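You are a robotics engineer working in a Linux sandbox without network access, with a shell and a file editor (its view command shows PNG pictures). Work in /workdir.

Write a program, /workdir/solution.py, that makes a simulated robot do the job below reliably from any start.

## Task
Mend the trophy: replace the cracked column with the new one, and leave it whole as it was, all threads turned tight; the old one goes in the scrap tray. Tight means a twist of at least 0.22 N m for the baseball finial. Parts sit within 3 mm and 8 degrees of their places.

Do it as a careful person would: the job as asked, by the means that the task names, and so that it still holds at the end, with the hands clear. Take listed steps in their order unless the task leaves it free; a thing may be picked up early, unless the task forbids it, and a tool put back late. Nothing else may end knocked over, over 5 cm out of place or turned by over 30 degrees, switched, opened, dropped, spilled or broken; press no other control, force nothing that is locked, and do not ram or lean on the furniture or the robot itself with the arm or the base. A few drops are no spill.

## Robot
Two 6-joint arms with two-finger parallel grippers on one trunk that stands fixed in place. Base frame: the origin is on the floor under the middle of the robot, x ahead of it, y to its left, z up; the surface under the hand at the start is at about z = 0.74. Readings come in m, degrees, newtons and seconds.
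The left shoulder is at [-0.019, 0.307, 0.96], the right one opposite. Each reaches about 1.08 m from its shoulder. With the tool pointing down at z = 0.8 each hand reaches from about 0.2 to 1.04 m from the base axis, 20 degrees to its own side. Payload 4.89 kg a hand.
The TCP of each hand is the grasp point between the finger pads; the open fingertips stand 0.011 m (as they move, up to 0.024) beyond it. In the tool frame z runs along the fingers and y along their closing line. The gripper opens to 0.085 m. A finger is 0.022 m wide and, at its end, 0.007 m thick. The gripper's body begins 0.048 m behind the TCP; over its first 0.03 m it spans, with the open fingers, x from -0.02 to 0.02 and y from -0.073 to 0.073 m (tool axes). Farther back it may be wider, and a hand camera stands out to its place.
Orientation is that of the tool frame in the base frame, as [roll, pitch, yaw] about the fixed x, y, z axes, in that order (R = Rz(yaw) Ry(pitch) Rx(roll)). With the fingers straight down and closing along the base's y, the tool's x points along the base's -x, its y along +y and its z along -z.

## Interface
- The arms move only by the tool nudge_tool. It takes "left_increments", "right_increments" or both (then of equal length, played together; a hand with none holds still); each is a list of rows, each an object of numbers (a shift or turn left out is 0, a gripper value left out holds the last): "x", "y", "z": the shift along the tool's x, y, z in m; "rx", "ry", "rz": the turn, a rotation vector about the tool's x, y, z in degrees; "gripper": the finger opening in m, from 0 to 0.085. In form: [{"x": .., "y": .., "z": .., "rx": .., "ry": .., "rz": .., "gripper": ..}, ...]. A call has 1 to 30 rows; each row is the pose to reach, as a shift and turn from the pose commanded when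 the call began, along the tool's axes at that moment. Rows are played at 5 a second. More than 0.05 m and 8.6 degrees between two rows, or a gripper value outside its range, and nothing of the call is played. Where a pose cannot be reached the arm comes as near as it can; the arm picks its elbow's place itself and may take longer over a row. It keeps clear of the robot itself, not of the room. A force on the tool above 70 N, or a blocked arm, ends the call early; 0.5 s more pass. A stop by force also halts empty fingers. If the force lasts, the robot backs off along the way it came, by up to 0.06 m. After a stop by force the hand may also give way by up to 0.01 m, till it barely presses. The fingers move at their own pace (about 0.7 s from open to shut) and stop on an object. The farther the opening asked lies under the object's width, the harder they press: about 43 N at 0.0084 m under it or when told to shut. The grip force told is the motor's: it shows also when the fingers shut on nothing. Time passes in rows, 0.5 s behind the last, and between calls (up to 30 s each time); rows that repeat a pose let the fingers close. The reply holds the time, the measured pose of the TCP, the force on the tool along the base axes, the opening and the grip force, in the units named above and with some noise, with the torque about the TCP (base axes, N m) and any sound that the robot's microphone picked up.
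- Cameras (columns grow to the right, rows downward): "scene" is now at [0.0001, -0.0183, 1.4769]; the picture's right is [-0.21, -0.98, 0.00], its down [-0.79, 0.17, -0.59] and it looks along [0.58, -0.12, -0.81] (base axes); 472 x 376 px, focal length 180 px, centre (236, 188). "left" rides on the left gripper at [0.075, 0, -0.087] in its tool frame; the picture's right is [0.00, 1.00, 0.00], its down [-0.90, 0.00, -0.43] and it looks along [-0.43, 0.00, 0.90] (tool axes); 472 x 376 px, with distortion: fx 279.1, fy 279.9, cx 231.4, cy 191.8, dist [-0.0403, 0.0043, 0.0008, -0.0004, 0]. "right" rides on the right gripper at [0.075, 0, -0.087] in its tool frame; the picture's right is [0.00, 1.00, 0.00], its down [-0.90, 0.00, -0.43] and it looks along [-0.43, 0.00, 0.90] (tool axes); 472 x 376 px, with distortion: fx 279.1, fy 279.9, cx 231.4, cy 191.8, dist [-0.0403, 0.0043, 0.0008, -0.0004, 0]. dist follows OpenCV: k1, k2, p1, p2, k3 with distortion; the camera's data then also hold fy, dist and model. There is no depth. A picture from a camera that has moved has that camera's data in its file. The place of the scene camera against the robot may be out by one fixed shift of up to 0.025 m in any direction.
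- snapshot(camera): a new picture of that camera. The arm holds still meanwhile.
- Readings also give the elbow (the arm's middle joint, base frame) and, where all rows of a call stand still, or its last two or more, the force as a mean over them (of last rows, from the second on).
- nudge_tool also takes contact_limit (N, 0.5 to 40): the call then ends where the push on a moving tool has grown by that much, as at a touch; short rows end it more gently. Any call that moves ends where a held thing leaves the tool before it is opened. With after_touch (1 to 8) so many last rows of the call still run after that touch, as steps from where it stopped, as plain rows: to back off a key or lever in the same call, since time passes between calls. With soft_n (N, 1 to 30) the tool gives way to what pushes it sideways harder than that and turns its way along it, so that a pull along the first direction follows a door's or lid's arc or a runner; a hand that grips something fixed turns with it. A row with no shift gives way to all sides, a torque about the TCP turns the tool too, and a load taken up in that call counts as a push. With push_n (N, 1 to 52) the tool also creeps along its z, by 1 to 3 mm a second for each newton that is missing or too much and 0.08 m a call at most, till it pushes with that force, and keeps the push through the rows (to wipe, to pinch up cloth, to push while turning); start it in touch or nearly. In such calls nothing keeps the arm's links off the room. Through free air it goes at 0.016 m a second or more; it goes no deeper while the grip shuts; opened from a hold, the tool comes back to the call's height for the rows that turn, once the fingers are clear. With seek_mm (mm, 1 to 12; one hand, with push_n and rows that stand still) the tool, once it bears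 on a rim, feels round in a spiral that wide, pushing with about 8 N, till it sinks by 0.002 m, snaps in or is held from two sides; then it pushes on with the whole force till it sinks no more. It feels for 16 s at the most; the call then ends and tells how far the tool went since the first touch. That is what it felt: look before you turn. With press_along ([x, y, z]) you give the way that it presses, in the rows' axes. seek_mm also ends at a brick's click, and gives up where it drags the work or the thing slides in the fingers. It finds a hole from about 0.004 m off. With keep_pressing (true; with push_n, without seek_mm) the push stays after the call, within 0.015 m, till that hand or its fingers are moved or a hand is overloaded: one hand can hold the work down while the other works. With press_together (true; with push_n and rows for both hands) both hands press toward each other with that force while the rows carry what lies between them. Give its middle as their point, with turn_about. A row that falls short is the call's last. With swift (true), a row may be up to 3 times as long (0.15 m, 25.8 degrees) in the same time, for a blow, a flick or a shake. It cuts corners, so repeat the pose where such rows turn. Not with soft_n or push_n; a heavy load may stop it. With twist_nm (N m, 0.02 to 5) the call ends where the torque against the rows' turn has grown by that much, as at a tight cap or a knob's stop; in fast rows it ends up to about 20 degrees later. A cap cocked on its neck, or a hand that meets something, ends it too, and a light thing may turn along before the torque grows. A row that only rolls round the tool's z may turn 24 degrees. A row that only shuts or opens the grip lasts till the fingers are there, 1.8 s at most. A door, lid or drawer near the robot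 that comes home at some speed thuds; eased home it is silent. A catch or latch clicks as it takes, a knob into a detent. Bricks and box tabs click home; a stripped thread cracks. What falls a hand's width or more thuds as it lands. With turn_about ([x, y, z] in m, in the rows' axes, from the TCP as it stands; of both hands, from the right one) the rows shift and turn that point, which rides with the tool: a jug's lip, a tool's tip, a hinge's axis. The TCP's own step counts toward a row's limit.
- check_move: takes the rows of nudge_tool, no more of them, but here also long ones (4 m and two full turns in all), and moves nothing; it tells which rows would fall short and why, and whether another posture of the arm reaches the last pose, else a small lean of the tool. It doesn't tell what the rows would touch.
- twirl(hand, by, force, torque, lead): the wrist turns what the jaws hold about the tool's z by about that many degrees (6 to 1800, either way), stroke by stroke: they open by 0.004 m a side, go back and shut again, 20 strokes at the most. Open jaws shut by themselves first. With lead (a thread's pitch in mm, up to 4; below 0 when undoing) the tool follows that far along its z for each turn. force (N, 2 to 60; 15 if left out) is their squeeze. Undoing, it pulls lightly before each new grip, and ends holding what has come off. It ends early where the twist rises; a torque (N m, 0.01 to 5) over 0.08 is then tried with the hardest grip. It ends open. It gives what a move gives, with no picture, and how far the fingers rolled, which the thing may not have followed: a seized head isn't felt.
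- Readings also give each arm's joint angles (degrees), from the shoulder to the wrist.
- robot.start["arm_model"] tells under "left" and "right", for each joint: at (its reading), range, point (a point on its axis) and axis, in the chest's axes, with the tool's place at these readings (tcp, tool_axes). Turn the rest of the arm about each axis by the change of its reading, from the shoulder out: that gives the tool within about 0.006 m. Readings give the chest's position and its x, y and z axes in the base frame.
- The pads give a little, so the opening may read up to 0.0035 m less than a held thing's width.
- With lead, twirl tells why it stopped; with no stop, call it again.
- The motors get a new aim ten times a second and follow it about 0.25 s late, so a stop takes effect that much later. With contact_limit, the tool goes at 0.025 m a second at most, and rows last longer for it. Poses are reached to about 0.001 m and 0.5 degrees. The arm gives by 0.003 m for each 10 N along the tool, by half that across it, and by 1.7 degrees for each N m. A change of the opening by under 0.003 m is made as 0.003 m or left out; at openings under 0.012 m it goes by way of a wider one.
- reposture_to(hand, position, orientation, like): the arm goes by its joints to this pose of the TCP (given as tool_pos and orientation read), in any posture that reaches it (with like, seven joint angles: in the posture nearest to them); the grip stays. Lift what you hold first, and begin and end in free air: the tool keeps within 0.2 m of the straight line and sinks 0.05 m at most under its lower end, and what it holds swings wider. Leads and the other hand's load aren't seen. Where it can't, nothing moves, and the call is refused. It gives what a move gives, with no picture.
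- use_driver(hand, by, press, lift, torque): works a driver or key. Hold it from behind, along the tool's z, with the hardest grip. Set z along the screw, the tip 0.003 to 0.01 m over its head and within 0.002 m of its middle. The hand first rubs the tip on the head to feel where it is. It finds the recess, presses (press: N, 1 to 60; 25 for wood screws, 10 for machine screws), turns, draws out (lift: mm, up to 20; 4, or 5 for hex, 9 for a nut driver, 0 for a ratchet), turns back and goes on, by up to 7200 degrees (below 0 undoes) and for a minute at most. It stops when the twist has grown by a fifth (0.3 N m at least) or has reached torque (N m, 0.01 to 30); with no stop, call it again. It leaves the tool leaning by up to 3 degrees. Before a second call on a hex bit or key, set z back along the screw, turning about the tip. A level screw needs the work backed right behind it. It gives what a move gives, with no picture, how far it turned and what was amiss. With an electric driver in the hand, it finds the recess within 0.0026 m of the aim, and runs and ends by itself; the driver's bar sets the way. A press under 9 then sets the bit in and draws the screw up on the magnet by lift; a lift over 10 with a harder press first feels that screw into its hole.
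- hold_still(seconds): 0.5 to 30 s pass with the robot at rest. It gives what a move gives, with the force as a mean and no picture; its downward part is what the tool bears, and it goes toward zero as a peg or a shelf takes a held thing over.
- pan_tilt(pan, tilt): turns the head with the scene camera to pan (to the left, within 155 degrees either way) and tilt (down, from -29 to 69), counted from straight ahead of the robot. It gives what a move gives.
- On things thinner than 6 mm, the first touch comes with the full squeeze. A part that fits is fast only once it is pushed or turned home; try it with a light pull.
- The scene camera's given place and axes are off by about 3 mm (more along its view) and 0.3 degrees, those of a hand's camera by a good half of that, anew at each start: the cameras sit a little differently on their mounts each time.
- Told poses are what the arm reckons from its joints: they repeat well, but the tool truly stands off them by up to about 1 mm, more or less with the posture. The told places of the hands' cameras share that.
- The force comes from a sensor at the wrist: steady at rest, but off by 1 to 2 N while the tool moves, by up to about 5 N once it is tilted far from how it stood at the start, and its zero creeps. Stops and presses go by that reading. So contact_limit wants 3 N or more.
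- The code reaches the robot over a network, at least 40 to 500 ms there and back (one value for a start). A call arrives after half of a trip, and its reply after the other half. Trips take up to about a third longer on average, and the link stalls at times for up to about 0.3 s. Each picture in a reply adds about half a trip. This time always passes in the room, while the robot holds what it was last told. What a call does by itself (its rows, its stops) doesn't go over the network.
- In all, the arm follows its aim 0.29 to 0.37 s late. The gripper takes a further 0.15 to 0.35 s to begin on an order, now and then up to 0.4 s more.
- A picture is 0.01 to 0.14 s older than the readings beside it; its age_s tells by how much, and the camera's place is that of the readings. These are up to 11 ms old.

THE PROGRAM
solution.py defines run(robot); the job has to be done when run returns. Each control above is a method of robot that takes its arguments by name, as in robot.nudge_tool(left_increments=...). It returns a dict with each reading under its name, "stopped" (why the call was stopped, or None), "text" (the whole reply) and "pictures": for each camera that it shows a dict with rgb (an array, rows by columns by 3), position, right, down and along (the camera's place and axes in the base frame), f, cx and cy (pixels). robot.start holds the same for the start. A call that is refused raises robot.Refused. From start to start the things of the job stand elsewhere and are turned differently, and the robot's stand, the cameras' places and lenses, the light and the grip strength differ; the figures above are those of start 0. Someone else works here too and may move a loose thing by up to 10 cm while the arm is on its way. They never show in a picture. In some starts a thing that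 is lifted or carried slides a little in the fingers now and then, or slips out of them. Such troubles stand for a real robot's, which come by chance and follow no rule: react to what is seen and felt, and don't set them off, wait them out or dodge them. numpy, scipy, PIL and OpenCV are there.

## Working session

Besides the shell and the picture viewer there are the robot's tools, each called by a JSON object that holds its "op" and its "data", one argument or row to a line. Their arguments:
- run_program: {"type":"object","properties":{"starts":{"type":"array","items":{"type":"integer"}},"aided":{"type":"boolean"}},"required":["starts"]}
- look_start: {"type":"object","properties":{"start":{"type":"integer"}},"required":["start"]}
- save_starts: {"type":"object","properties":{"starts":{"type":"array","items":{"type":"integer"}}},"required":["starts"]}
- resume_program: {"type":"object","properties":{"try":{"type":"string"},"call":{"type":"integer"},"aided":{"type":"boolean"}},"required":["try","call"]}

Start 0 reads:
clock: 0.0
left_tool_pos: [0.387, 0.03, 1.206]
left_orientation: [180.0, 0.0, -180.0]
left_force: [-0.2, -0.3, 0.3]
left_wrist_torque: [0.04, -0.03, 0.01]
left_gripper_width: 0.0853
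left_grip_force: 0.0
left_joint angles: [34.8, 0.5, 0.0, 80.2, 80.7, 90.0, 34.8]
left_elbow: [0.0589, 0.412, 1.3851]
right_tool_pos: [0.4698, -0.3047, 1.229]
right_orientation: [180.0, 0.1, 180.0]
right_force: [0.2, 0.1, -0.2]
right_wrist_torque: [-0.01, 0.03, 0.0]
right_gripper_width: 0.0853
right_grip_force: 0.2
right_joint angles: [-2.7, -10.5, 0.0, 86.8, 76.4, 90.0, -2.7]
right_elbow: [-0.0171, -0.409, 1.3777]
chest position: [0.0001, -0.0001, 0.96]
chest axes: [[1.0, 0.0, 0.0], [0.0, 1.0, 0.0], [0.0, 0.0, 1.0]]
head pan, tilt: [-12.0, 53.8]
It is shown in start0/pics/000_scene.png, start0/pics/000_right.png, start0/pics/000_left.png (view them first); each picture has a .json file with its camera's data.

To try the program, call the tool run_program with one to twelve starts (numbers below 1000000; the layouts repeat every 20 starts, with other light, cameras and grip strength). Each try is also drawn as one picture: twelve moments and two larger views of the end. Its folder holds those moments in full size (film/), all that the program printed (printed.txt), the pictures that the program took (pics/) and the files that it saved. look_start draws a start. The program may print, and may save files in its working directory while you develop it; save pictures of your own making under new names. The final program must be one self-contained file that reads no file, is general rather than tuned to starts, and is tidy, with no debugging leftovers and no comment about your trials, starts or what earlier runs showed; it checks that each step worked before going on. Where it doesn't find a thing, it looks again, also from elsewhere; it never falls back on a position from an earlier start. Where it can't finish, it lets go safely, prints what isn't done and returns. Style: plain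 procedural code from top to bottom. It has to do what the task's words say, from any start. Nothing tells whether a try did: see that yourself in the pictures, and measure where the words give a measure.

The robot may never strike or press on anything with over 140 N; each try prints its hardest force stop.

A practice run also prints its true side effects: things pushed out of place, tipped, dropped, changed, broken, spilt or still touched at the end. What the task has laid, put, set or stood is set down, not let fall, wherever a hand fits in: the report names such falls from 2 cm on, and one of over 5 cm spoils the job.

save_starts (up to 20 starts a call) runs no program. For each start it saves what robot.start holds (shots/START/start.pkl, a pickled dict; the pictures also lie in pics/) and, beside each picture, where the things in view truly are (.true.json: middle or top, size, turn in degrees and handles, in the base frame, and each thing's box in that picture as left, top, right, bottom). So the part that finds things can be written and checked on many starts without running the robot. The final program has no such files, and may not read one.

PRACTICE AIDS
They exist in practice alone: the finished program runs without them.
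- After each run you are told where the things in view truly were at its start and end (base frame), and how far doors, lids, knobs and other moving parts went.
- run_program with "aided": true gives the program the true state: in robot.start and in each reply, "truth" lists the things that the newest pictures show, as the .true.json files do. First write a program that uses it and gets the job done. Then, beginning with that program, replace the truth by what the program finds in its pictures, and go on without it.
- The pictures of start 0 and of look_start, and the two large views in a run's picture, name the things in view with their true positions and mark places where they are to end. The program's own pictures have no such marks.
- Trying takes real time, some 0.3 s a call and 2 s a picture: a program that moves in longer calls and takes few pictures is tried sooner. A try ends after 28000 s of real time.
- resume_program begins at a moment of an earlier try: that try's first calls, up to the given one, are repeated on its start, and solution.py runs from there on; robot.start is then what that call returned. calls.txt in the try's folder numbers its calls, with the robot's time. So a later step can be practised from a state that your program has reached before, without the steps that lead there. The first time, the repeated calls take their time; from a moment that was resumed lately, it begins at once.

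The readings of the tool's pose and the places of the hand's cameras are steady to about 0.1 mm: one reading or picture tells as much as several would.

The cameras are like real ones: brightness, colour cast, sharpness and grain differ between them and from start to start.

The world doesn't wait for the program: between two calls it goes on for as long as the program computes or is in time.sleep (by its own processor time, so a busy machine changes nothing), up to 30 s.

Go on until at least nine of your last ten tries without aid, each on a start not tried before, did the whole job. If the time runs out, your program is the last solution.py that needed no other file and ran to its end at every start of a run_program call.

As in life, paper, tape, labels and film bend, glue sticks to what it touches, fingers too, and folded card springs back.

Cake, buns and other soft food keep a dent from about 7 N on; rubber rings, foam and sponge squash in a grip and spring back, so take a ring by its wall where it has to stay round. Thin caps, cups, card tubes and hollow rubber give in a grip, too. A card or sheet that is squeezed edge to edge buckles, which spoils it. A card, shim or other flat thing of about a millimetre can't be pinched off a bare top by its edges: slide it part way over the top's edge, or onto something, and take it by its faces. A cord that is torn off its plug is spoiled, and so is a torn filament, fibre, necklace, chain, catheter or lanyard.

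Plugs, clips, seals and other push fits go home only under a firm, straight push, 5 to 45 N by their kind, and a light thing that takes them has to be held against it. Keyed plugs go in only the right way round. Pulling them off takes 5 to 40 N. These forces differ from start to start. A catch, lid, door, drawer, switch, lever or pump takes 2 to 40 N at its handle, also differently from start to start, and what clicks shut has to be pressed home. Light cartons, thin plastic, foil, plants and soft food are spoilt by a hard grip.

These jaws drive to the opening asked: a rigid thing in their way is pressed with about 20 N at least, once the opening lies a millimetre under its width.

```bash
cd /workdir; ls -laR . | head -50; for f in start0/pics/*.json; do echo $f; cat $f; echo; done; nproc; free -g; python3 -V
```

```text
.:
total 16
drwxr-xr-x  4 agent agent 4096 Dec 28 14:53 .
drwxr-xr-x 22 root  root  4096 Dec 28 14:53 ..
drwxr-xr-x  2 agent agent 4096 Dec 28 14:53 pics
drwxr-xr-x  3 agent agent 4096 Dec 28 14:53 start0

./pics:
total 8
drwxr-xr-x 2 agent agent 4096 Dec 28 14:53 .
drwxr-xr-x 4 agent agent 4096 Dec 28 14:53 ..

./start0:
total 12
drwxr-xr-x 3 agent agent 4096 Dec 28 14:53 .
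drwxr-xr-x 4 agent agent 4096 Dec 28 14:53 ..
drwxr-xr-x 2 agent agent 4096 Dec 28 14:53 pics

./start0/pics:
total 748
drwxr-xr-x 2 agent agent   4096 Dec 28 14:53 .
drwxr-xr-x 3 agent agent   4096 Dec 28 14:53 ..
-rw-r--r-- 1 agent agent    273 Jan  1  1970 000_left.json
-rw-r--r-- 1 agent agent 253581 Jan  1  1970 000_left.png
-rw-r--r-- 1 agent agent    273 Jan  1  1970 000_right.json
-rw-r--r-- 1 agent agent 228498 Jan  1  1970 000_right.png
-rw-r--r-- 1 agent agent    199 Jan  1  1970 000_scene.json
-rw-r--r-- 1 agent agent 260752 Jan  1  1970 000_scene.png
start0/pics/000_left.json
{"position": [0.3115, 0.0301, 1.2936], "right": [-0.0003, 1.0, 0.0011], "down": [0.903, -0.0002, 0.4297], "along": [0.4297, 0.0012, -0.903], "f": 279.1, "cx": 231.4, "cy": 191.8, "fy": 279.9, "dist": [-0.0403, 0.0043, 0.0008, -0.0004, 0], "model": "radial", "age_s": 0.049}
start0/pics/000_right.json
{"position": [0.395, -0.305, 1.3158], "right": [-0.0007, 1.0, 0.0021], "down": [0.9021, -0.0003, 0.4315], "along": [0.4315, 0.0021, -0.9021], "f": 279.1, "cx": 231.4, "cy": 191.8, "fy": 279.9, "dist": [-0.0403, 0.0043, 0.0008, -0.0004, 0], "model": "radial", "age_s": 0.02}
start0/pics/000_scene.json
{"position": [0.0001, -0.0183, 1.4769], "right": [-0.2081, -0.9781, 0.0], "down": [-0.7895, 0.168, -0.5903], "along": [0.5774, -0.1229, -0.8072], "f": 179.9, "cx": 236.0, "cy": 188.0, "age_s": 0.029}
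2
               total        used        free      shared  buff/cache   available
Mem:               3           0           3           0           0           3
Swap:              0           0           0
Python 3.13.15
```

View /workdir/start0/pics/000_scene.png

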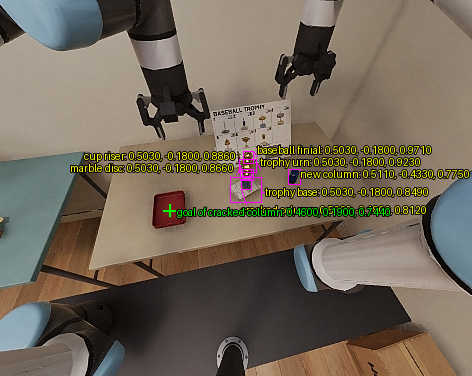

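View /workdir/start0/pics/000_right.png

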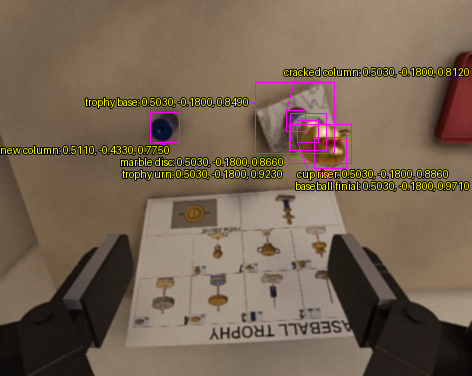

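View /workdir/start0/pics/000_left.png

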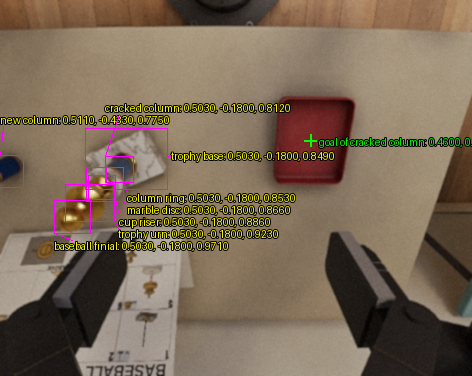

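{"op": "save_starts", "data": {
  "starts": [0,1,2,3,4,5,6,7,8,9,10,11,12,13,14,15,16,17,18,19]
}}

```text
shots/0: start.pkl, pics/000_scene.true.json, pics/000_right.true.json, pics/000_left.true.json
shots/1: start.pkl, pics/000_scene.true.json, pics/000_right.true.json, pics/000_left.true.json
shots/2: start.pkl, pics/000_scene.true.json, pics/000_right.true.json, pics/000_left.true.json
shots/3: start.pkl, pics/000_scene.true.json, pics/000_right.true.json, pics/000_left.true.json
shots/4: start.pkl, pics/000_scene.true.json, pics/000_right.true.json, pics/000_left.true.json
shots/5: start.pkl, pics/000_scene.true.json, pics/000_right.true.json, pics/000_left.true.json
shots/6: start.pkl, pics/000_scene.true.json, pics/000_right.true.json, pics/000_left.true.json
shots/7: start.pkl, pics/000_scene.true.json, pics/000_right.true.json, pics/000_left.true.json
shots/8: start.pkl, pics/000_scene.true.json, pics/000_right.true.json, pics/000_left.true.json
shots/9: start.pkl, pics/000_scene.true.json, pics/000_right.true.json, pics/000_left.true.json
shots/10: start.pkl, pics/000_scene.true.json, pics/000_right.true.json, pics/000_left.true.json
shots/11: start.pkl, pics/000_scene.true.json, pics/000_right.true.json, pics/000_left.true.json
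shots/12: start.pkl, pics/000_scene.true.json, pics/000_right.true.json, pics/000_left.true.json
shots/13: start.pkl, pics/000_scene.true.json, pics/000_right.true.json, pics/000_left.true.json
shots/14: start.pkl, pics/000_scene.true.json, pics/000_right.true.json, pics/000_left.true.json
shots/15: start.pkl, pics/000_scene.true.json, pics/000_right.true.json, pics/000_left.true.json
shots/16: start.pkl, pics/000_scene.true.json, pics/000_right.true.json, pics/000_left.true.json
shots/17: start.pkl, pics/000_scene.true.json, pics/000_right.true.json, pics/000_left.true.json
shots/18: start.pkl, pics/000_scene.true.json, pics/000_right.true.json, pics/000_left.true.json
shots/19: start.pkl, pics/000_scene.true.json, pics/000_right.true.json, pics/000_left.true.json
```

```bash
cd /workdir; ls -R shots/0; cat shots/0/pics/000_scene.true.json; echo; python3 -c "
import pickle
s=pickle.load(open('shots/0/start.pkl','rb'))
for k,v in s.items():
    if k=='pictures':
        for c,p in v.items():
            print(c,{a:(b.shape if hasattr(b,'shape') and a=='rgb' else b) for a,b in p.items()})
    else: print(k,repr(v))
"
```

```text
shots/0:
pics
start.pkl

shots/0/pics:
000_left.json
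000_left.png
000_left.true.json
000_right.json
000_right.png
000_right.true.json
000_scene.json
000_scene.png
000_scene.true.json
{"time_s": 0.0, "things": [{"name": "trophy base", "centre": [0.503, -0.18, 0.849], "size": [0.13, 0.09, 0.219], "yaw": -67.0, "tilt": 0, "foot_top_z": [0.74, 0.959], "box": [230, 177, 261, 202]}, {"name": "new column", "centre": [0.511, -0.433, 0.775], "size": [0.042, 0.042, 0.07], "yaw": 19.0, "tilt": 0, "foot_top_z": [0.74, 0.81], "box": [288, 169, 300, 184]}, {"name": "column ring", "centre": [0.503, -0.18, 0.853], "size": [0.05, 0.05, 0.012], "yaw": -67.0, "tilt": 0, "foot_top_z": [0.847, 0.859]}, {"name": "marble disc", "centre": [0.503, -0.18, 0.866], "size": [0.058, 0.058, 0.014], "yaw": -67.0, "tilt": 0, "foot_top_z": [0.859, 0.873], "box": [240, 169, 253, 180]}, {"name": "cup riser", "centre": [0.503, -0.18, 0.886], "size": [0.04, 0.04, 0.026], "yaw": -67.0, "tilt": 0, "foot_top_z": [0.873, 0.899], "box": [242, 169, 251, 176]}, {"name": "trophy urn", "centre": [0.503, -0.18, 0.923], "size": [0.091, 0.057, 0.048], "yaw": -67.0, "tilt": 0, "foot_top_z": [0.899, 0.947], "box": [239, 159, 256, 172]}, {"name": "baseball finial", "centre": [0.503, -0.18, 0.971], "size": [0.035, 0.035, 0.048], "yaw": -67.0, "tilt": 0, "foot_top_z": [0.947, 0.995], "box": [243, 151, 253, 163]}, {"name": "cracked column", "centre": [0.503, -0.18, 0.812], "size": [0.042, 0.042, 0.07], "yaw": -67.0, "tilt": 0, "foot_top_z": [0.777, 0.847], "box": [241, 179, 251, 189]}, {"name": "scrap", "top": [0.46, 0.19, 0.744], "size": [0.134, 0.164], "yaw": -90.0}]}
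stopped None
text 'clock: 0.0\nleft_tool_pos: [0.387, 0.03, 1.206]\nleft_orientation: [180.0, 0.0, -180.0]\nleft_force: [-0.2, -0.3, 0.3]\nleft_wrist_torque: [0.04, -0.03, 0.01]\nleft_gripper_width: 0.0853\nleft_grip_force: 0.0\nleft_joint angles: [34.8, 0.5, 0.0, 80.2, 80.7, 90.0, 34.8]\nleft_elbow: [0.0589, 0.412, 1.3851]\nright_tool_pos: [0.4698, -0.3047, 1.229]\nright_orientation: [180.0, 0.1, 180.0]\nright_force: [0.2, 0.1, -0.2]\nright_wrist_torque: [-0.01, 0.03, 0.0]\nright_gripper_width: 0.0853\nright_grip_force: 0.2\nright_joint angles: [-2.7, -10.5, 0.0, 86.8, 76.4, 90.0, -2.7]\nright_elbow: [-0.0171, -0.409, 1.3777]\nchest position: [0.0001, -0.0001, 0.96]\nchest axes: [[1.0, 0.0, 0.0], [0.0, 1.0, 0.0], [0.0, 0.0, 1.0]]\nhead pan, tilt: [-12.0, 53.8]'
clock 0.0
left_tool_pos [0.387, 0.03, 1.206]
left_orientation [180.0, 0.0, -180.0]
left_force [-0.2, -0.3, 0.3]
left_wrist_torque [0.04, -0.03, 0.01]
left_gripper_width 0.0853
left_grip_force 0.0
left_joint angles [34.8, 0.5, 0.0, 80.2, 80.7, 90.0, 34.8]
left_elbow [0.0589, 0.412, 1.3851]
right_tool_pos [0.4698, -0.3047, 1.229]
right_orientation [180.0, 0.1, 180.0]
right_force [0.2, 0.1, -0.2]
right_wrist_torque [-0.01, 0.03, 0.0]
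right_gripper_width 0.0853
right_grip_force 0.2
right_joint angles [-2.7, -10.5, 0.0, 86.8, 76.4, 90.0, -2.7]
right_elbow [-0.0171, -0.409, 1.3777]
chest position [0.0001, -0.0001, 0.96]
chest axes [[1.0, 0.0, 0.0], [0.0, 1.0, 0.0], [0.0, 0.0, 1.0]]
head pan, tilt [-12.0, 53.8]
scene {'position': array([ 1.0000e-04, -1.8300e-02,  1.4769e+00]), 'right': array([-0.2081, -0.9781,  0.    ]), 'down': array([-0.7895,  0.168 , -0.5903]), 'along': array([ 0.5774, -0.1229, -0.8072]), 'f': 179.9, 'cx': 236.0, 'cy': 188.0, 'age_s': 0.029, 'rgb': (376, 472, 3)}
right {'position': array([ 0.395 , -0.305 ,  1.3158]), 'right': array([-7.0e-04,  1.0e+00,  2.1e-03]), 'down': array([ 9.021e-01, -3.000e-04,  4.315e-01]), 'along': array([ 0.4315,  0.0021, -0.9021]), 'f': 279.1, 'cx': 231.4, 'cy': 191.8, 'fy': 279.9, 'dist': array([-0.0403,  0.0043,  0.0008, -0.0004,  0.    ]), 'model': 'radial', 'age_s': 0.02, 'rgb': (376, 472, 3)}
left {'position': array([0.3115, 0.0301, 1.2936]), 'right': array([-3.0e-04,  1.0e+00,  1.1e-03]), 'down': array([ 9.030e-01, -2.000e-04,  4.297e-01]), 'along': array([ 0.4297,  0.0012, -0.903 ]), 'f': 279.1, 'cx': 231.4, 'cy': 191.8, 'fy': 279.9, 'dist': array([-0.0403,  0.0043,  0.0008, -0.0004,  0.    ]), 'model': 'radial', 'age_s': 0.049, 'rgb': (376, 472, 3)}
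arm_model {'left': {'at': [34.75, 0.53, 0.01, 80.2, 80.73, 89.99, 34.76], 'range': [[-170.0, 170.0], [-95.0, 112.0], [0.0, 0.0], [2.0, 164.0], [-66.0, 273.0], [-170.0, 170.0], [-175.0, 175.0]], 'point': [[0.06, 0.42, 0.0], [-0.0187, 0.3066, 0.0], [-0.0187, 0.3066, 0.0], [0.0592, 0.412, 0.425], [0.3771, 0.1915, 0.4881], [0.3047, 0.0871, 0.4881], [0.3869, 0.0301, 0.3881]], 'axis': [[0.0, 0.0, -1.0], [0.57, 0.8216, 0.0], [0.0, 0.0, 0.0], [0.57, 0.8216, 0.0], [-0.57, -0.8216, 0.0], [0.8216, -0.57, 0.0], [0.0, 0.0001, 1.0]], 'slides': [False, False, False, False, False, False, False], 'tcp': [0.3869, 0.0301, 0.2461], 'tool_axes': [[-1.0, -0.0002, 0.0], [-0.0002, 1.0, -0.0001], [0.0, -0.0001, -1.0]]}, 'right': {'at': [-2.68, -10.5, 0.0, 86.79, 76.4, 89.97, -2.71], 'range': [[-170.0, 170.0], [-95.0, 112.0], [0.0, 0.0], [2.0, 164.0], [-66.0, 273.0], [-170.0, 170.0], [-175.0, 175.0]], 'point': [[0.06, -0.42, 0.0], [0.0664, -0.2822, 0.0], [0.0664, -0.2822, 0.0], [-0.017, -0.4094, 0.4179], [0.3634, -0.4272, 0.5108], [0.3693, -0.3003, 0.5108], [0.4694, -0.305, 0.411]], 'axis': [[0.0, 0.0, 1.0], [0.0467, 0.9989, 0.0], [0.0, 0.0, 0.0], [0.0467, 0.9989, 0.0], [-0.0467, -0.9989, 0.0], [-0.9989, 0.0467, -0.002], [0.002, 0.0005, -1.0]], 'slides': [False, False, False, False, False, False, False], 'tcp': [0.4697, -0.3049, 0.269], 'tool_axes': [[-1.0, -0.0005, -0.002], [-0.0005, 1.0, 0.0005], [0.002, 0.0005, -1.0]]}}
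```

```bash
cd /workdir; python3 -c "
import json,pickle
for i in range(20):
    th={}
    for c in ['scene','left','right']:
        for t in json.load(open(f'shots/{i}/pics/000_{c}.true.json'))['things']:
            th[t['name']]=t
    s=pickle.load(open(f'shots/{i}/start.pkl','rb'))
    print('---',i,s['left_tool_pos'],s['right_tool_pos'],s['head pan, tilt'],s['chest position'])
    for n,t in th.items():
        print('   ',n,t.get('centre',t.get('top')),t['size'],t['yaw'],t.get('foot_top_z'))
"
```

```text
--- 0 [0.387, 0.03, 1.206] [0.4698, -0.3047, 1.229] [-12.0, 53.8] [0.0001, -0.0001, 0.96]
    trophy base [0.503, -0.18, 0.849] [0.13, 0.09, 0.219] -67.0 [0.74, 0.959]
    new column [0.511, -0.433, 0.775] [0.042, 0.042, 0.07] 19.0 [0.74, 0.81]
    column ring [0.503, -0.18, 0.853] [0.05, 0.05, 0.012] -67.0 [0.847, 0.859]
    marble disc [0.503, -0.18, 0.866] [0.058, 0.058, 0.014] -67.0 [0.859, 0.873]
    cup riser [0.503, -0.18, 0.886] [0.04, 0.04, 0.026] -67.0 [0.873, 0.899]
    trophy urn [0.503, -0.18, 0.923] [0.091, 0.057, 0.048] -67.0 [0.899, 0.947]
    baseball finial [0.503, -0.18, 0.971] [0.035, 0.035, 0.048] -67.0 [0.947, 0.995]
    cracked column [0.503, -0.18, 0.812] [0.042, 0.042, 0.07] -67.0 [0.777, 0.847]
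    scrap [0.46, 0.19, 0.744] [0.134, 0.164] -90.0 None
--- 1 [0.4665, 0.0873, 1.1725] [0.5428, -0.2865, 1.1871] [17.2, 62.6] [-0.0001, -0.0001, 0.9601]
    trophy base [0.313, -0.101, 0.849] [0.13, 0.09, 0.219] -121.0 [0.74, 0.959]
    new column [0.529, -0.001, 0.775] [0.042, 0.042, 0.07] -43.0 [0.74, 0.81]
    marble disc [0.313, -0.101, 0.866] [0.058, 0.058, 0.014] -121.0 [0.859, 0.873]
    cup riser [0.313, -0.101, 0.886] [0.04, 0.04, 0.026] -121.0 [0.873, 0.899]
    trophy urn [0.313, -0.101, 0.923] [0.091, 0.057, 0.048] -121.0 [0.899, 0.947]
    baseball finial [0.313, -0.101, 0.971] [0.035, 0.035, 0.048] -121.0 [0.947, 0.995]
    cracked column [0.313, -0.101, 0.812] [0.042, 0.042, 0.07] -121.0 [0.777, 0.847]
    scrap [0.41, 0.24, 0.744] [0.134, 0.164] -90.0 None
    trophy leaflet [0.737, -0.2, 0.873] [0.42, 0.193, 0.265] -110.0 [0.74, 1.005]
--- 2 [0.5125, 0.2267, 1.205] [0.504, -0.2449, 1.1788] [-1.3, 61.0] [0.0001, -0.0001, 0.9601]
    trophy base [0.504, -0.028, 0.849] [0.13, 0.09, 0.219] -77.0 [0.74, 0.959]
    new column [0.396, -0.395, 0.775] [0.042, 0.042, 0.07] 83.0 [0.74, 0.81]
    column ring [0.504, -0.028, 0.853] [0.05, 0.05, 0.012] -77.0 [0.847, 0.859]
    marble disc [0.504, -0.028, 0.866] [0.058, 0.058, 0.014] -77.0 [0.859, 0.873]
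    cup riser [0.504, -0.028, 0.886] [0.04, 0.04, 0.026] -77.0 [0.873, 0.899]
    trophy urn [0.504, -0.028, 0.923] [0.091, 0.057, 0.048] -77.0 [0.899, 0.947]
    baseball finial [0.504, -0.028, 0.971] [0.035, 0.035, 0.048] -77.0 [0.947, 0.995]
    cracked column [0.504, -0.028, 0.812] [0.042, 0.042, 0.07] -77.0 [0.777, 0.847]
    scrap [0.41, 0.24, 0.744] [0.134, 0.164] -90.0 None
    trophy leaflet [0.723, -0.085, 0.873] [0.42, 0.193, 0.265] -95.0 [0.74, 1.005]
--- 3 [0.4683, 0.0749, 1.1639] [0.5389, -0.433, 1.1794] [-7.8, 55.9] [0.0, 0.0001, 0.9598]
    trophy base [0.453, -0.159, 0.849] [0.13, 0.09, 0.219] -98.0 [0.74, 0.959]
    new column [0.353, -0.371, 0.775] [0.042, 0.042, 0.07] -22.0 [0.74, 0.81]
    column ring [0.453, -0.159, 0.853] [0.05, 0.05, 0.012] -98.0 [0.847, 0.859]
    marble disc [0.453, -0.159, 0.866] [0.058, 0.058, 0.014] -98.0 [0.859, 0.873]
    cup riser [0.453, -0.159, 0.886] [0.04, 0.04, 0.026] -98.0 [0.873, 0.899]
    trophy urn [0.453, -0.159, 0.923] [0.091, 0.057, 0.048] -98.0 [0.899, 0.947]
    baseball finial [0.453, -0.159, 0.971] [0.035, 0.035, 0.048] -98.0 [0.947, 0.995]
    cracked column [0.453, -0.159, 0.812] [0.042, 0.042, 0.07] -98.0 [0.777, 0.847]
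    scrap [0.41, 0.24, 0.744] [0.134, 0.164] -90.0 None
    trophy leaflet [0.656, -0.214, 0.873] [0.42, 0.193, 0.265] -88.0 [0.74, 1.005]
--- 4 [0.386, -0.0407, 1.1967] [0.4223, -0.4414, 1.1452] [-11.9, 54.4] [-0.0, 0.0, 0.96]
    trophy base [0.407, -0.303, 0.849] [0.13, 0.09, 0.219] -23.0 [0.74, 0.959]
    new column [0.572, -0.429, 0.775] [0.042, 0.042, 0.07] 74.0 [0.74, 0.81]
    column ring [0.407, -0.303, 0.853] [0.05, 0.05, 0.012] -23.0 [0.847, 0.859]
    marble disc [0.407, -0.303, 0.866] [0.058, 0.058, 0.014] -23.0 [0.859, 0.873]
    cup riser [0.407, -0.303, 0.886] [0.04, 0.04, 0.026] -23.0 [0.873, 0.899]
    trophy urn [0.407, -0.303, 0.923] [0.091, 0.057, 0.048] -23.0 [0.899, 0.947]
    baseball finial [0.407, -0.303, 0.971] [0.035, 0.035, 0.048] -23.0 [0.947, 0.995]
    cracked column [0.407, -0.303, 0.812] [0.042, 0.042, 0.07] -23.0 [0.777, 0.847]
    scrap [0.46, 0.19, 0.744] [0.134, 0.164] -90.0 None
--- 5 [0.4675, 0.078, 1.1554] [0.5287, -0.4194, 1.2084] [1.5, 50.5] [-0.0001, -0.0001, 0.9601]
    trophy base [0.604, -0.21, 0.849] [0.13, 0.09, 0.219] -114.0 [0.74, 0.959]
    new column [0.448, -0.094, 0.775] [0.042, 0.042, 0.07] 41.0 [0.74, 0.81]
    column ring [0.604, -0.21, 0.853] [0.05, 0.05, 0.012] -114.0 [0.847, 0.859]
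    marble disc [0.604, -0.21, 0.866] [0.058, 0.058, 0.014] -114.0 [0.859, 0.873]
    cup riser [0.604, -0.21, 0.886] [0.04, 0.04, 0.026] -114.0 [0.873, 0.899]
    trophy urn [0.604, -0.21, 0.923] [0.091, 0.057, 0.048] -114.0 [0.899, 0.947]
    baseball finial [0.604, -0.21, 0.971] [0.035, 0.035, 0.048] -114.0 [0.947, 0.995]
    cracked column [0.604, -0.21, 0.812] [0.042, 0.042, 0.07] -114.0 [0.777, 0.847]
    scrap [0.46, 0.24, 0.744] [0.134, 0.164] -90.0 None
    scrap tray [0.46, 0.24, 0.755] [0.14, 0.17, 0.03] -90.0 [0.74, 0.77]
--- 6 [0.5439, 0.1347, 1.1592] [0.5774, -0.3639, 1.1964] [-6.1, 57.7] [-0.0, -0.0001, 0.9599]
    trophy base [0.449, -0.081, 0.849] [0.13, 0.09, 0.219] -135.0 [0.74, 0.959]
    new column [0.43, -0.262, 0.775] [0.042, 0.042, 0.07] -63.0 [0.74, 0.81]
    column ring [0.449, -0.081, 0.853] [0.05, 0.05, 0.012] -135.0 [0.847, 0.859]
    marble disc [0.449, -0.081, 0.866] [0.058, 0.058, 0.014] -135.0 [0.859, 0.873]
    cup riser [0.449, -0.081, 0.886] [0.04, 0.04, 0.026] -135.0 [0.873, 0.899]
    trophy urn [0.449, -0.081, 0.923] [0.091, 0.057, 0.048] -135.0 [0.899, 0.947]
    baseball finial [0.449, -0.081, 0.971] [0.035, 0.035, 0.048] -135.0 [0.947, 0.995]
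    cracked column [0.449, -0.081, 0.812] [0.042, 0.042, 0.07] -135.0 [0.777, 0.847]
    scrap [0.46, 0.29, 0.744] [0.134, 0.164] -90.0 None
    trophy leaflet [0.742, -0.003, 0.873] [0.42, 0.193, 0.265] -83.0 [0.74, 1.005]
    scrap tray [0.46, 0.29, 0.755] [0.14, 0.17, 0.03] -90.0 [0.74, 0.77]
--- 7 [0.474, -0.0038, 1.1684] [0.2712, -0.3893, 1.2257] [-13.7, 56.3] [0.0001, 0.0001, 0.9599]
    trophy base [0.35, -0.32, 0.849] [0.13, 0.09, 0.219] -56.0 [0.74, 0.959]
    new column [0.475, -0.258, 0.775] [0.042, 0.042, 0.07] 43.0 [0.74, 0.81]
    column ring [0.35, -0.32, 0.853] [0.05, 0.05, 0.012] -56.0 [0.847, 0.859]
    marble disc [0.35, -0.32, 0.866] [0.058, 0.058, 0.014] -56.0 [0.859, 0.873]
    cup riser [0.35, -0.32, 0.886] [0.04, 0.04, 0.026] -56.0 [0.873, 0.899]
    trophy urn [0.35, -0.32, 0.923] [0.091, 0.057, 0.048] -56.0 [0.899, 0.947]
    baseball finial [0.35, -0.32, 0.971] [0.035, 0.035, 0.048] -56.0 [0.947, 0.995]
    cracked column [0.35, -0.32, 0.812] [0.042, 0.042, 0.07] -56.0 [0.777, 0.847]
    scrap [0.41, 0.09, 0.744] [0.134, 0.164] -90.0 None
    scrap tray [0.41, 0.09, 0.755] [0.14, 0.17, 0.03] -90.0 [0.74, 0.77]
--- 8 [0.4495, 0.1518, 1.2149] [0.5966, -0.3695, 1.1408] [-0.7, 53.0] [0.0, 0.0001, 0.96]
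    trophy base [0.536, -0.069, 0.849] [0.13, 0.09, 0.219] -122.0 [0.74, 0.959]
    new column [0.368, -0.292, 0.775] [0.042, 0.042, 0.07] 115.0 [0.74, 0.81]
    column ring [0.536, -0.069, 0.853] [0.05, 0.05, 0.012] -122.0 [0.847, 0.859]
    marble disc [0.536, -0.069, 0.866] [0.058, 0.058, 0.014] -122.0 [0.859, 0.873]
    cup riser [0.536, -0.069, 0.886] [0.04, 0.04, 0.026] -122.0 [0.873, 0.899]
    trophy urn [0.536, -0.069, 0.923] [0.091, 0.057, 0.048] -122.0 [0.899, 0.947]
    baseball finial [0.536, -0.069, 0.971] [0.035, 0.035, 0.048] -122.0 [0.947, 0.995]
    cracked column [0.536, -0.069, 0.812] [0.042, 0.042, 0.07] -122.0 [0.777, 0.847]
    scrap [0.46, 0.19, 0.744] [0.134, 0.164] -90.0 None
--- 9 [0.5191, 0.2114, 1.1893] [0.504, -0.2449, 1.1729] [2.9, 54.7] [0.0001, 0.0001, 0.9599]
    trophy base [0.518, -0.105, 0.849] [0.13, 0.09, 0.219] -113.0 [0.74, 0.959]
    new column [0.335, -0.24, 0.775] [0.042, 0.042, 0.07] 63.0 [0.74, 0.81]
    column ring [0.518, -0.105, 0.853] [0.05, 0.05, 0.012] -113.0 [0.847, 0.859]
    marble disc [0.518, -0.105, 0.866] [0.058, 0.058, 0.014] -113.0 [0.859, 0.873]
    cup riser [0.518, -0.105, 0.886] [0.04, 0.04, 0.026] -113.0 [0.873, 0.899]
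    trophy urn [0.518, -0.105, 0.923] [0.091, 0.057, 0.048] -113.0 [0.899, 0.947]
    baseball finial [0.518, -0.105, 0.971] [0.035, 0.035, 0.048] -113.0 [0.947, 0.995]
    cracked column [0.518, -0.105, 0.812] [0.042, 0.042, 0.07] -113.0 [0.777, 0.847]
    scrap [0.46, 0.24, 0.744] [0.134, 0.164] -90.0 None
    trophy leaflet [0.706, -0.129, 0.873] [0.42, 0.193, 0.265] -89.0 [0.74, 1.005]
    scrap tray [0.46, 0.24, 0.755] [0.14, 0.17, 0.03] -90.0 [0.74, 0.77]
--- 10 [0.4638, 0.099, 1.2116] [0.5088, -0.2354, 1.1935] [8.5, 51.4] [-0.0, 0.0001, 0.9599]
    trophy base [0.544, -0.128, 0.849] [0.13, 0.09, 0.219] -113.0 [0.74, 0.959]
    new column [0.44, -0.251, 0.775] [0.042, 0.042, 0.07] -77.0 [0.74, 0.81]
    column ring [0.544, -0.128, 0.853] [0.05, 0.05, 0.012] -113.0 [0.847, 0.859]
    marble disc [0.544, -0.128, 0.866] [0.058, 0.058, 0.014] -113.0 [0.859, 0.873]
    cup riser [0.544, -0.128, 0.886] [0.04, 0.04, 0.026] -113.0 [0.873, 0.899]
    trophy urn [0.544, -0.128, 0.923] [0.091, 0.057, 0.048] -113.0 [0.899, 0.947]
    baseball finial [0.544, -0.128, 0.971] [0.035, 0.035, 0.048] -113.0 [0.947, 0.995]
    cracked column [0.544, -0.128, 0.812] [0.042, 0.042, 0.07] -113.0 [0.777, 0.847]
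    scrap [0.51, 0.29, 0.744] [0.134, 0.164] -90.0 None
--- 11 [0.469, 0.0725, 1.1507] [0.4409, -0.3466, 1.2326] [-11.0, 59.5] [-0.0001, -0.0, 0.9601]
    trophy base [0.383, -0.188, 0.849] [0.13, 0.09, 0.219] -15.0 [0.74, 0.959]
    new column [0.473, -0.419, 0.775] [0.042, 0.042, 0.07] 163.0 [0.74, 0.81]
    column ring [0.383, -0.188, 0.853] [0.05, 0.05, 0.012] -15.0 [0.847, 0.859]
    marble disc [0.383, -0.188, 0.866] [0.058, 0.058, 0.014] -15.0 [0.859, 0.873]
    cup riser [0.383, -0.188, 0.886] [0.04, 0.04, 0.026] -15.0 [0.873, 0.899]
    trophy urn [0.383, -0.188, 0.923] [0.091, 0.057, 0.048] -15.0 [0.899, 0.947]
    baseball finial [0.383, -0.188, 0.971] [0.035, 0.035, 0.048] -15.0 [0.947, 0.995]
    cracked column [0.383, -0.188, 0.812] [0.042, 0.042, 0.07] -15.0 [0.777, 0.847]
    scrap [0.41, 0.19, 0.744] [0.134, 0.164] -90.0 None
    scrap tray [0.41, 0.19, 0.755] [0.14, 0.17, 0.03] -90.0 [0.74, 0.77]
    trophy leaflet [0.654, -0.145, 0.873] [0.42, 0.193, 0.265] -101.0 [0.74, 1.005]
--- 12 [0.4649, 0.0932, 1.1516] [0.4932, -0.4842, 1.1844] [-9.4, 54.7] [-0.0002, 0.0001, 0.96]
    trophy base [0.431, -0.166, 0.849] [0.13, 0.09, 0.219] -86.0 [0.74, 0.959]
    new column [0.543, -0.146, 0.775] [0.042, 0.042, 0.07] -153.0 [0.74, 0.81]
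    column ring [0.431, -0.166, 0.853] [0.05, 0.05, 0.012] -86.0 [0.847, 0.859]
    marble disc [0.431, -0.166, 0.866] [0.058, 0.058, 0.014] -86.0 [0.859, 0.873]
    cup riser [0.431, -0.166, 0.886] [0.04, 0.04, 0.026] -86.0 [0.873, 0.899]
    trophy urn [0.431, -0.166, 0.923] [0.091, 0.057, 0.048] -86.0 [0.899, 0.947]
    baseball finial [0.431, -0.166, 0.971] [0.035, 0.035, 0.048] -86.0 [0.947, 0.995]
    cracked column [0.431, -0.166, 0.812] [0.042, 0.042, 0.07] -86.0 [0.777, 0.847]
    scrap [0.467, 0.046, 0.744] [0.134, 0.164] -166.0 None
    scrap tray [0.467, 0.046, 0.755] [0.14, 0.17, 0.03] -166.0 [0.74, 0.77]
--- 13 [0.4688, 0.0712, 1.1966] [0.5548, -0.5158, 1.1342] [-7.6, 55.7] [-0.0, 0.0002, 0.96]
    trophy base [0.399, -0.188, 0.849] [0.13, 0.09, 0.219] -132.0 [0.74, 0.959]
    new column [0.383, -0.331, 0.775] [0.042, 0.042, 0.07] -154.0 [0.74, 0.81]
    column ring [0.399, -0.188, 0.853] [0.05, 0.05, 0.012] -132.0 [0.847, 0.859]
    marble disc [0.399, -0.188, 0.866] [0.058, 0.058, 0.014] -132.0 [0.859, 0.873]
    cup riser [0.399, -0.188, 0.886] [0.04, 0.04, 0.026] -132.0 [0.873, 0.899]
    trophy urn [0.399, -0.188, 0.923] [0.091, 0.057, 0.048] -132.0 [0.899, 0.947]
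    baseball finial [0.399, -0.188, 0.971] [0.035, 0.035, 0.048] -132.0 [0.947, 0.995]
    cracked column [0.399, -0.188, 0.812] [0.042, 0.042, 0.07] -132.0 [0.777, 0.847]
    scrap [0.41, 0.19, 0.744] [0.134, 0.164] -90.0 None
    trophy leaflet [0.66, -0.268, 0.873] [0.42, 0.193, 0.265] -76.0 [0.74, 1.005]
--- 14 [0.388, -0.0089, 1.2169] [0.6067, -0.486, 1.1531] [-17.4, 53.2] [0.0002, -0.0001, 0.9598]
    trophy base [0.52, -0.251, 0.849] [0.13, 0.09, 0.219] -134.0 [0.74, 0.959]
    new column [0.472, -0.516, 0.775] [0.042, 0.042, 0.07] -25.0 [0.74, 0.81]
    column ring [0.52, -0.251, 0.853] [0.05, 0.05, 0.012] -134.0 [0.847, 0.859]
    marble disc [0.52, -0.251, 0.866] [0.058, 0.058, 0.014] -134.0 [0.859, 0.873]
    cup riser [0.52, -0.251, 0.886] [0.04, 0.04, 0.026] -134.0 [0.873, 0.899]
    trophy urn [0.52, -0.251, 0.923] [0.091, 0.057, 0.048] -134.0 [0.899, 0.947]
    baseball finial [0.52, -0.251, 0.971] [0.035, 0.035, 0.048] -134.0 [0.947, 0.995]
    cracked column [0.52, -0.251, 0.812] [0.042, 0.042, 0.07] -134.0 [0.777, 0.847]
    scrap [0.46, 0.14, 0.744] [0.134, 0.164] -90.0 None
--- 15 [0.3828, 0.0637, 1.2144] [0.5287, -0.3461, 1.2103] [-13.2, 54.0] [-0.0001, -0.0, 0.96]
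    trophy base [0.605, -0.171, 0.849] [0.13, 0.09, 0.219] -110.0 [0.74, 0.959]
    new column [0.473, -0.172, 0.775] [0.042, 0.042, 0.07] -80.0 [0.74, 0.81]
    column ring [0.605, -0.171, 0.853] [0.05, 0.05, 0.012] -110.0 [0.847, 0.859]
    marble disc [0.605, -0.171, 0.866] [0.058, 0.058, 0.014] -110.0 [0.859, 0.873]
    cup riser [0.605, -0.171, 0.886] [0.04, 0.04, 0.026] -110.0 [0.873, 0.899]
    trophy urn [0.605, -0.171, 0.923] [0.091, 0.057, 0.048] -110.0 [0.899, 0.947]
    baseball finial [0.605, -0.171, 0.971] [0.035, 0.035, 0.048] -110.0 [0.947, 0.995]
    cracked column [0.605, -0.171, 0.812] [0.042, 0.042, 0.07] -110.0 [0.777, 0.847]
    scrap [0.46, 0.14, 0.744] [0.134, 0.164] -90.0 None
--- 16 [0.4738, 0.0032, 1.1722] [0.5847, -0.4564, 1.1556] [-3.7, 53.8] [0.0, -0.0001, 0.9601]
    trophy base [0.528, -0.223, 0.849] [0.13, 0.09, 0.219] -115.0 [0.74, 0.959]
    new column [0.389, -0.073, 0.775] [0.042, 0.042, 0.07] 6.0 [0.74, 0.81]
    column ring [0.528, -0.223, 0.853] [0.05, 0.05, 0.012] -115.0 [0.847, 0.859]
    marble disc [0.528, -0.223, 0.866] [0.058, 0.058, 0.014] -115.0 [0.859, 0.873]
    cup riser [0.528, -0.223, 0.886] [0.04, 0.04, 0.026] -115.0 [0.873, 0.899]
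    trophy urn [0.528, -0.223, 0.923] [0.091, 0.057, 0.048] -115.0 [0.899, 0.947]
    baseball finial [0.528, -0.223, 0.971] [0.035, 0.035, 0.048] -115.0 [0.947, 0.995]
    cracked column [0.528, -0.223, 0.812] [0.042, 0.042, 0.07] -115.0 [0.777, 0.847]
    scrap [0.41, 0.19, 0.744] [0.134, 0.164] -90.0 None
--- 17 [0.3874, 0.0176, 1.2379] [0.5889, -0.4153, 1.1882] [-1.4, 46.2] [-0.0, -0.0, 0.9601]
    trophy base [0.552, -0.211, 0.849] [0.13, 0.09, 0.219] -127.0 [0.74, 0.959]
    new column [0.41, -0.066, 0.775] [0.042, 0.042, 0.07] -139.0 [0.74, 0.81]
    column ring [0.552, -0.211, 0.853] [0.05, 0.05, 0.012] -127.0 [0.847, 0.859]
    marble disc [0.552, -0.211, 0.866] [0.058, 0.058, 0.014] -127.0 [0.859, 0.873]
    cup riser [0.552, -0.211, 0.886] [0.04, 0.04, 0.026] -127.0 [0.873, 0.899]
    trophy urn [0.552, -0.211, 0.923] [0.091, 0.057, 0.048] -127.0 [0.899, 0.947]
    baseball finial [0.552, -0.211, 0.971] [0.035, 0.035, 0.048] -127.0 [0.947, 0.995]
    cracked column [0.552, -0.211, 0.812] [0.042, 0.042, 0.07] -127.0 [0.777, 0.847]
    scrap [0.41, 0.19, 0.744] [0.134, 0.164] -90.0 None
--- 18 [0.4656, 0.0923, 1.1469] [0.4481, -0.3364, 1.1972] [-3.2, 51.7] [-0.0, 0.0, 0.9599]
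    trophy base [0.56, -0.208, 0.849] [0.13, 0.09, 0.219] -76.0 [0.74, 0.959]
    new column [0.518, -0.348, 0.775] [0.042, 0.042, 0.07] -22.0 [0.74, 0.81]
    column ring [0.56, -0.208, 0.853] [0.05, 0.05, 0.012] -76.0 [0.847, 0.859]
    marble disc [0.56, -0.208, 0.866] [0.058, 0.058, 0.014] -76.0 [0.859, 0.873]
    cup riser [0.56, -0.208, 0.886] [0.04, 0.04, 0.026] -76.0 [0.873, 0.899]
    trophy urn [0.56, -0.208, 0.923] [0.091, 0.057, 0.048] -76.0 [0.899, 0.947]
    baseball finial [0.56, -0.208, 0.971] [0.035, 0.035, 0.048] -76.0 [0.947, 0.995]
    cracked column [0.56, -0.208, 0.812] [0.042, 0.042, 0.07] -76.0 [0.777, 0.847]
    scrap [0.46, 0.14, 0.744] [0.134, 0.164] -90.0 None
    scrap tray [0.46, 0.14, 0.755] [0.14, 0.17, 0.03] -90.0 [0.74, 0.77]
--- 19 [0.4732, 0.0209, 1.1614] [0.4677, -0.4546, 1.1564] [-17.9, 52.8] [0.0001, 0.0001, 0.96]
    trophy base [0.476, -0.239, 0.849] [0.13, 0.09, 0.219] -86.0 [0.74, 0.959]
    new column [0.433, -0.485, 0.775] [0.042, 0.042, 0.07] -95.0 [0.74, 0.81]
    column ring [0.476, -0.239, 0.853] [0.05, 0.05, 0.012] -86.0 [0.847, 0.859]
    marble disc [0.476, -0.239, 0.866] [0.058, 0.058, 0.014] -86.0 [0.859, 0.873]
    cup riser [0.476, -0.239, 0.886] [0.04, 0.04, 0.026] -86.0 [0.873, 0.899]
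    trophy urn [0.476, -0.239, 0.923] [0.091, 0.057, 0.048] -86.0 [0.899, 0.947]
    baseball finial [0.476, -0.239, 0.971] [0.035, 0.035, 0.048] -86.0 [0.947, 0.995]
    cracked column [0.476, -0.239, 0.812] [0.042, 0.042, 0.07] -86.0 [0.777, 0.847]
    scrap [0.51, 0.14, 0.744] [0.134, 0.164] -90.0 None
    scrap tray [0.51, 0.14, 0.755] [0.14, 0.17, 0.03] -90.0 [0.74, 0.77]
```

```bash
cd /workdir; mkdir -p my; python3 -c "
import pickle,numpy as np,cv2
for c in ['scene','left','right']:
    ims=[pickle.load(open(f'shots/{i}/start.pkl','rb'))['pictures'][c]['rgb'] for i in range(20)]
    g=np.vstack([np.hstack(ims[r*4:r*4+4]) for r in range(5)])
    cv2.imwrite(f'my/all_{c}.png',g[...,::-1])
"
```

```text
(no output)
```

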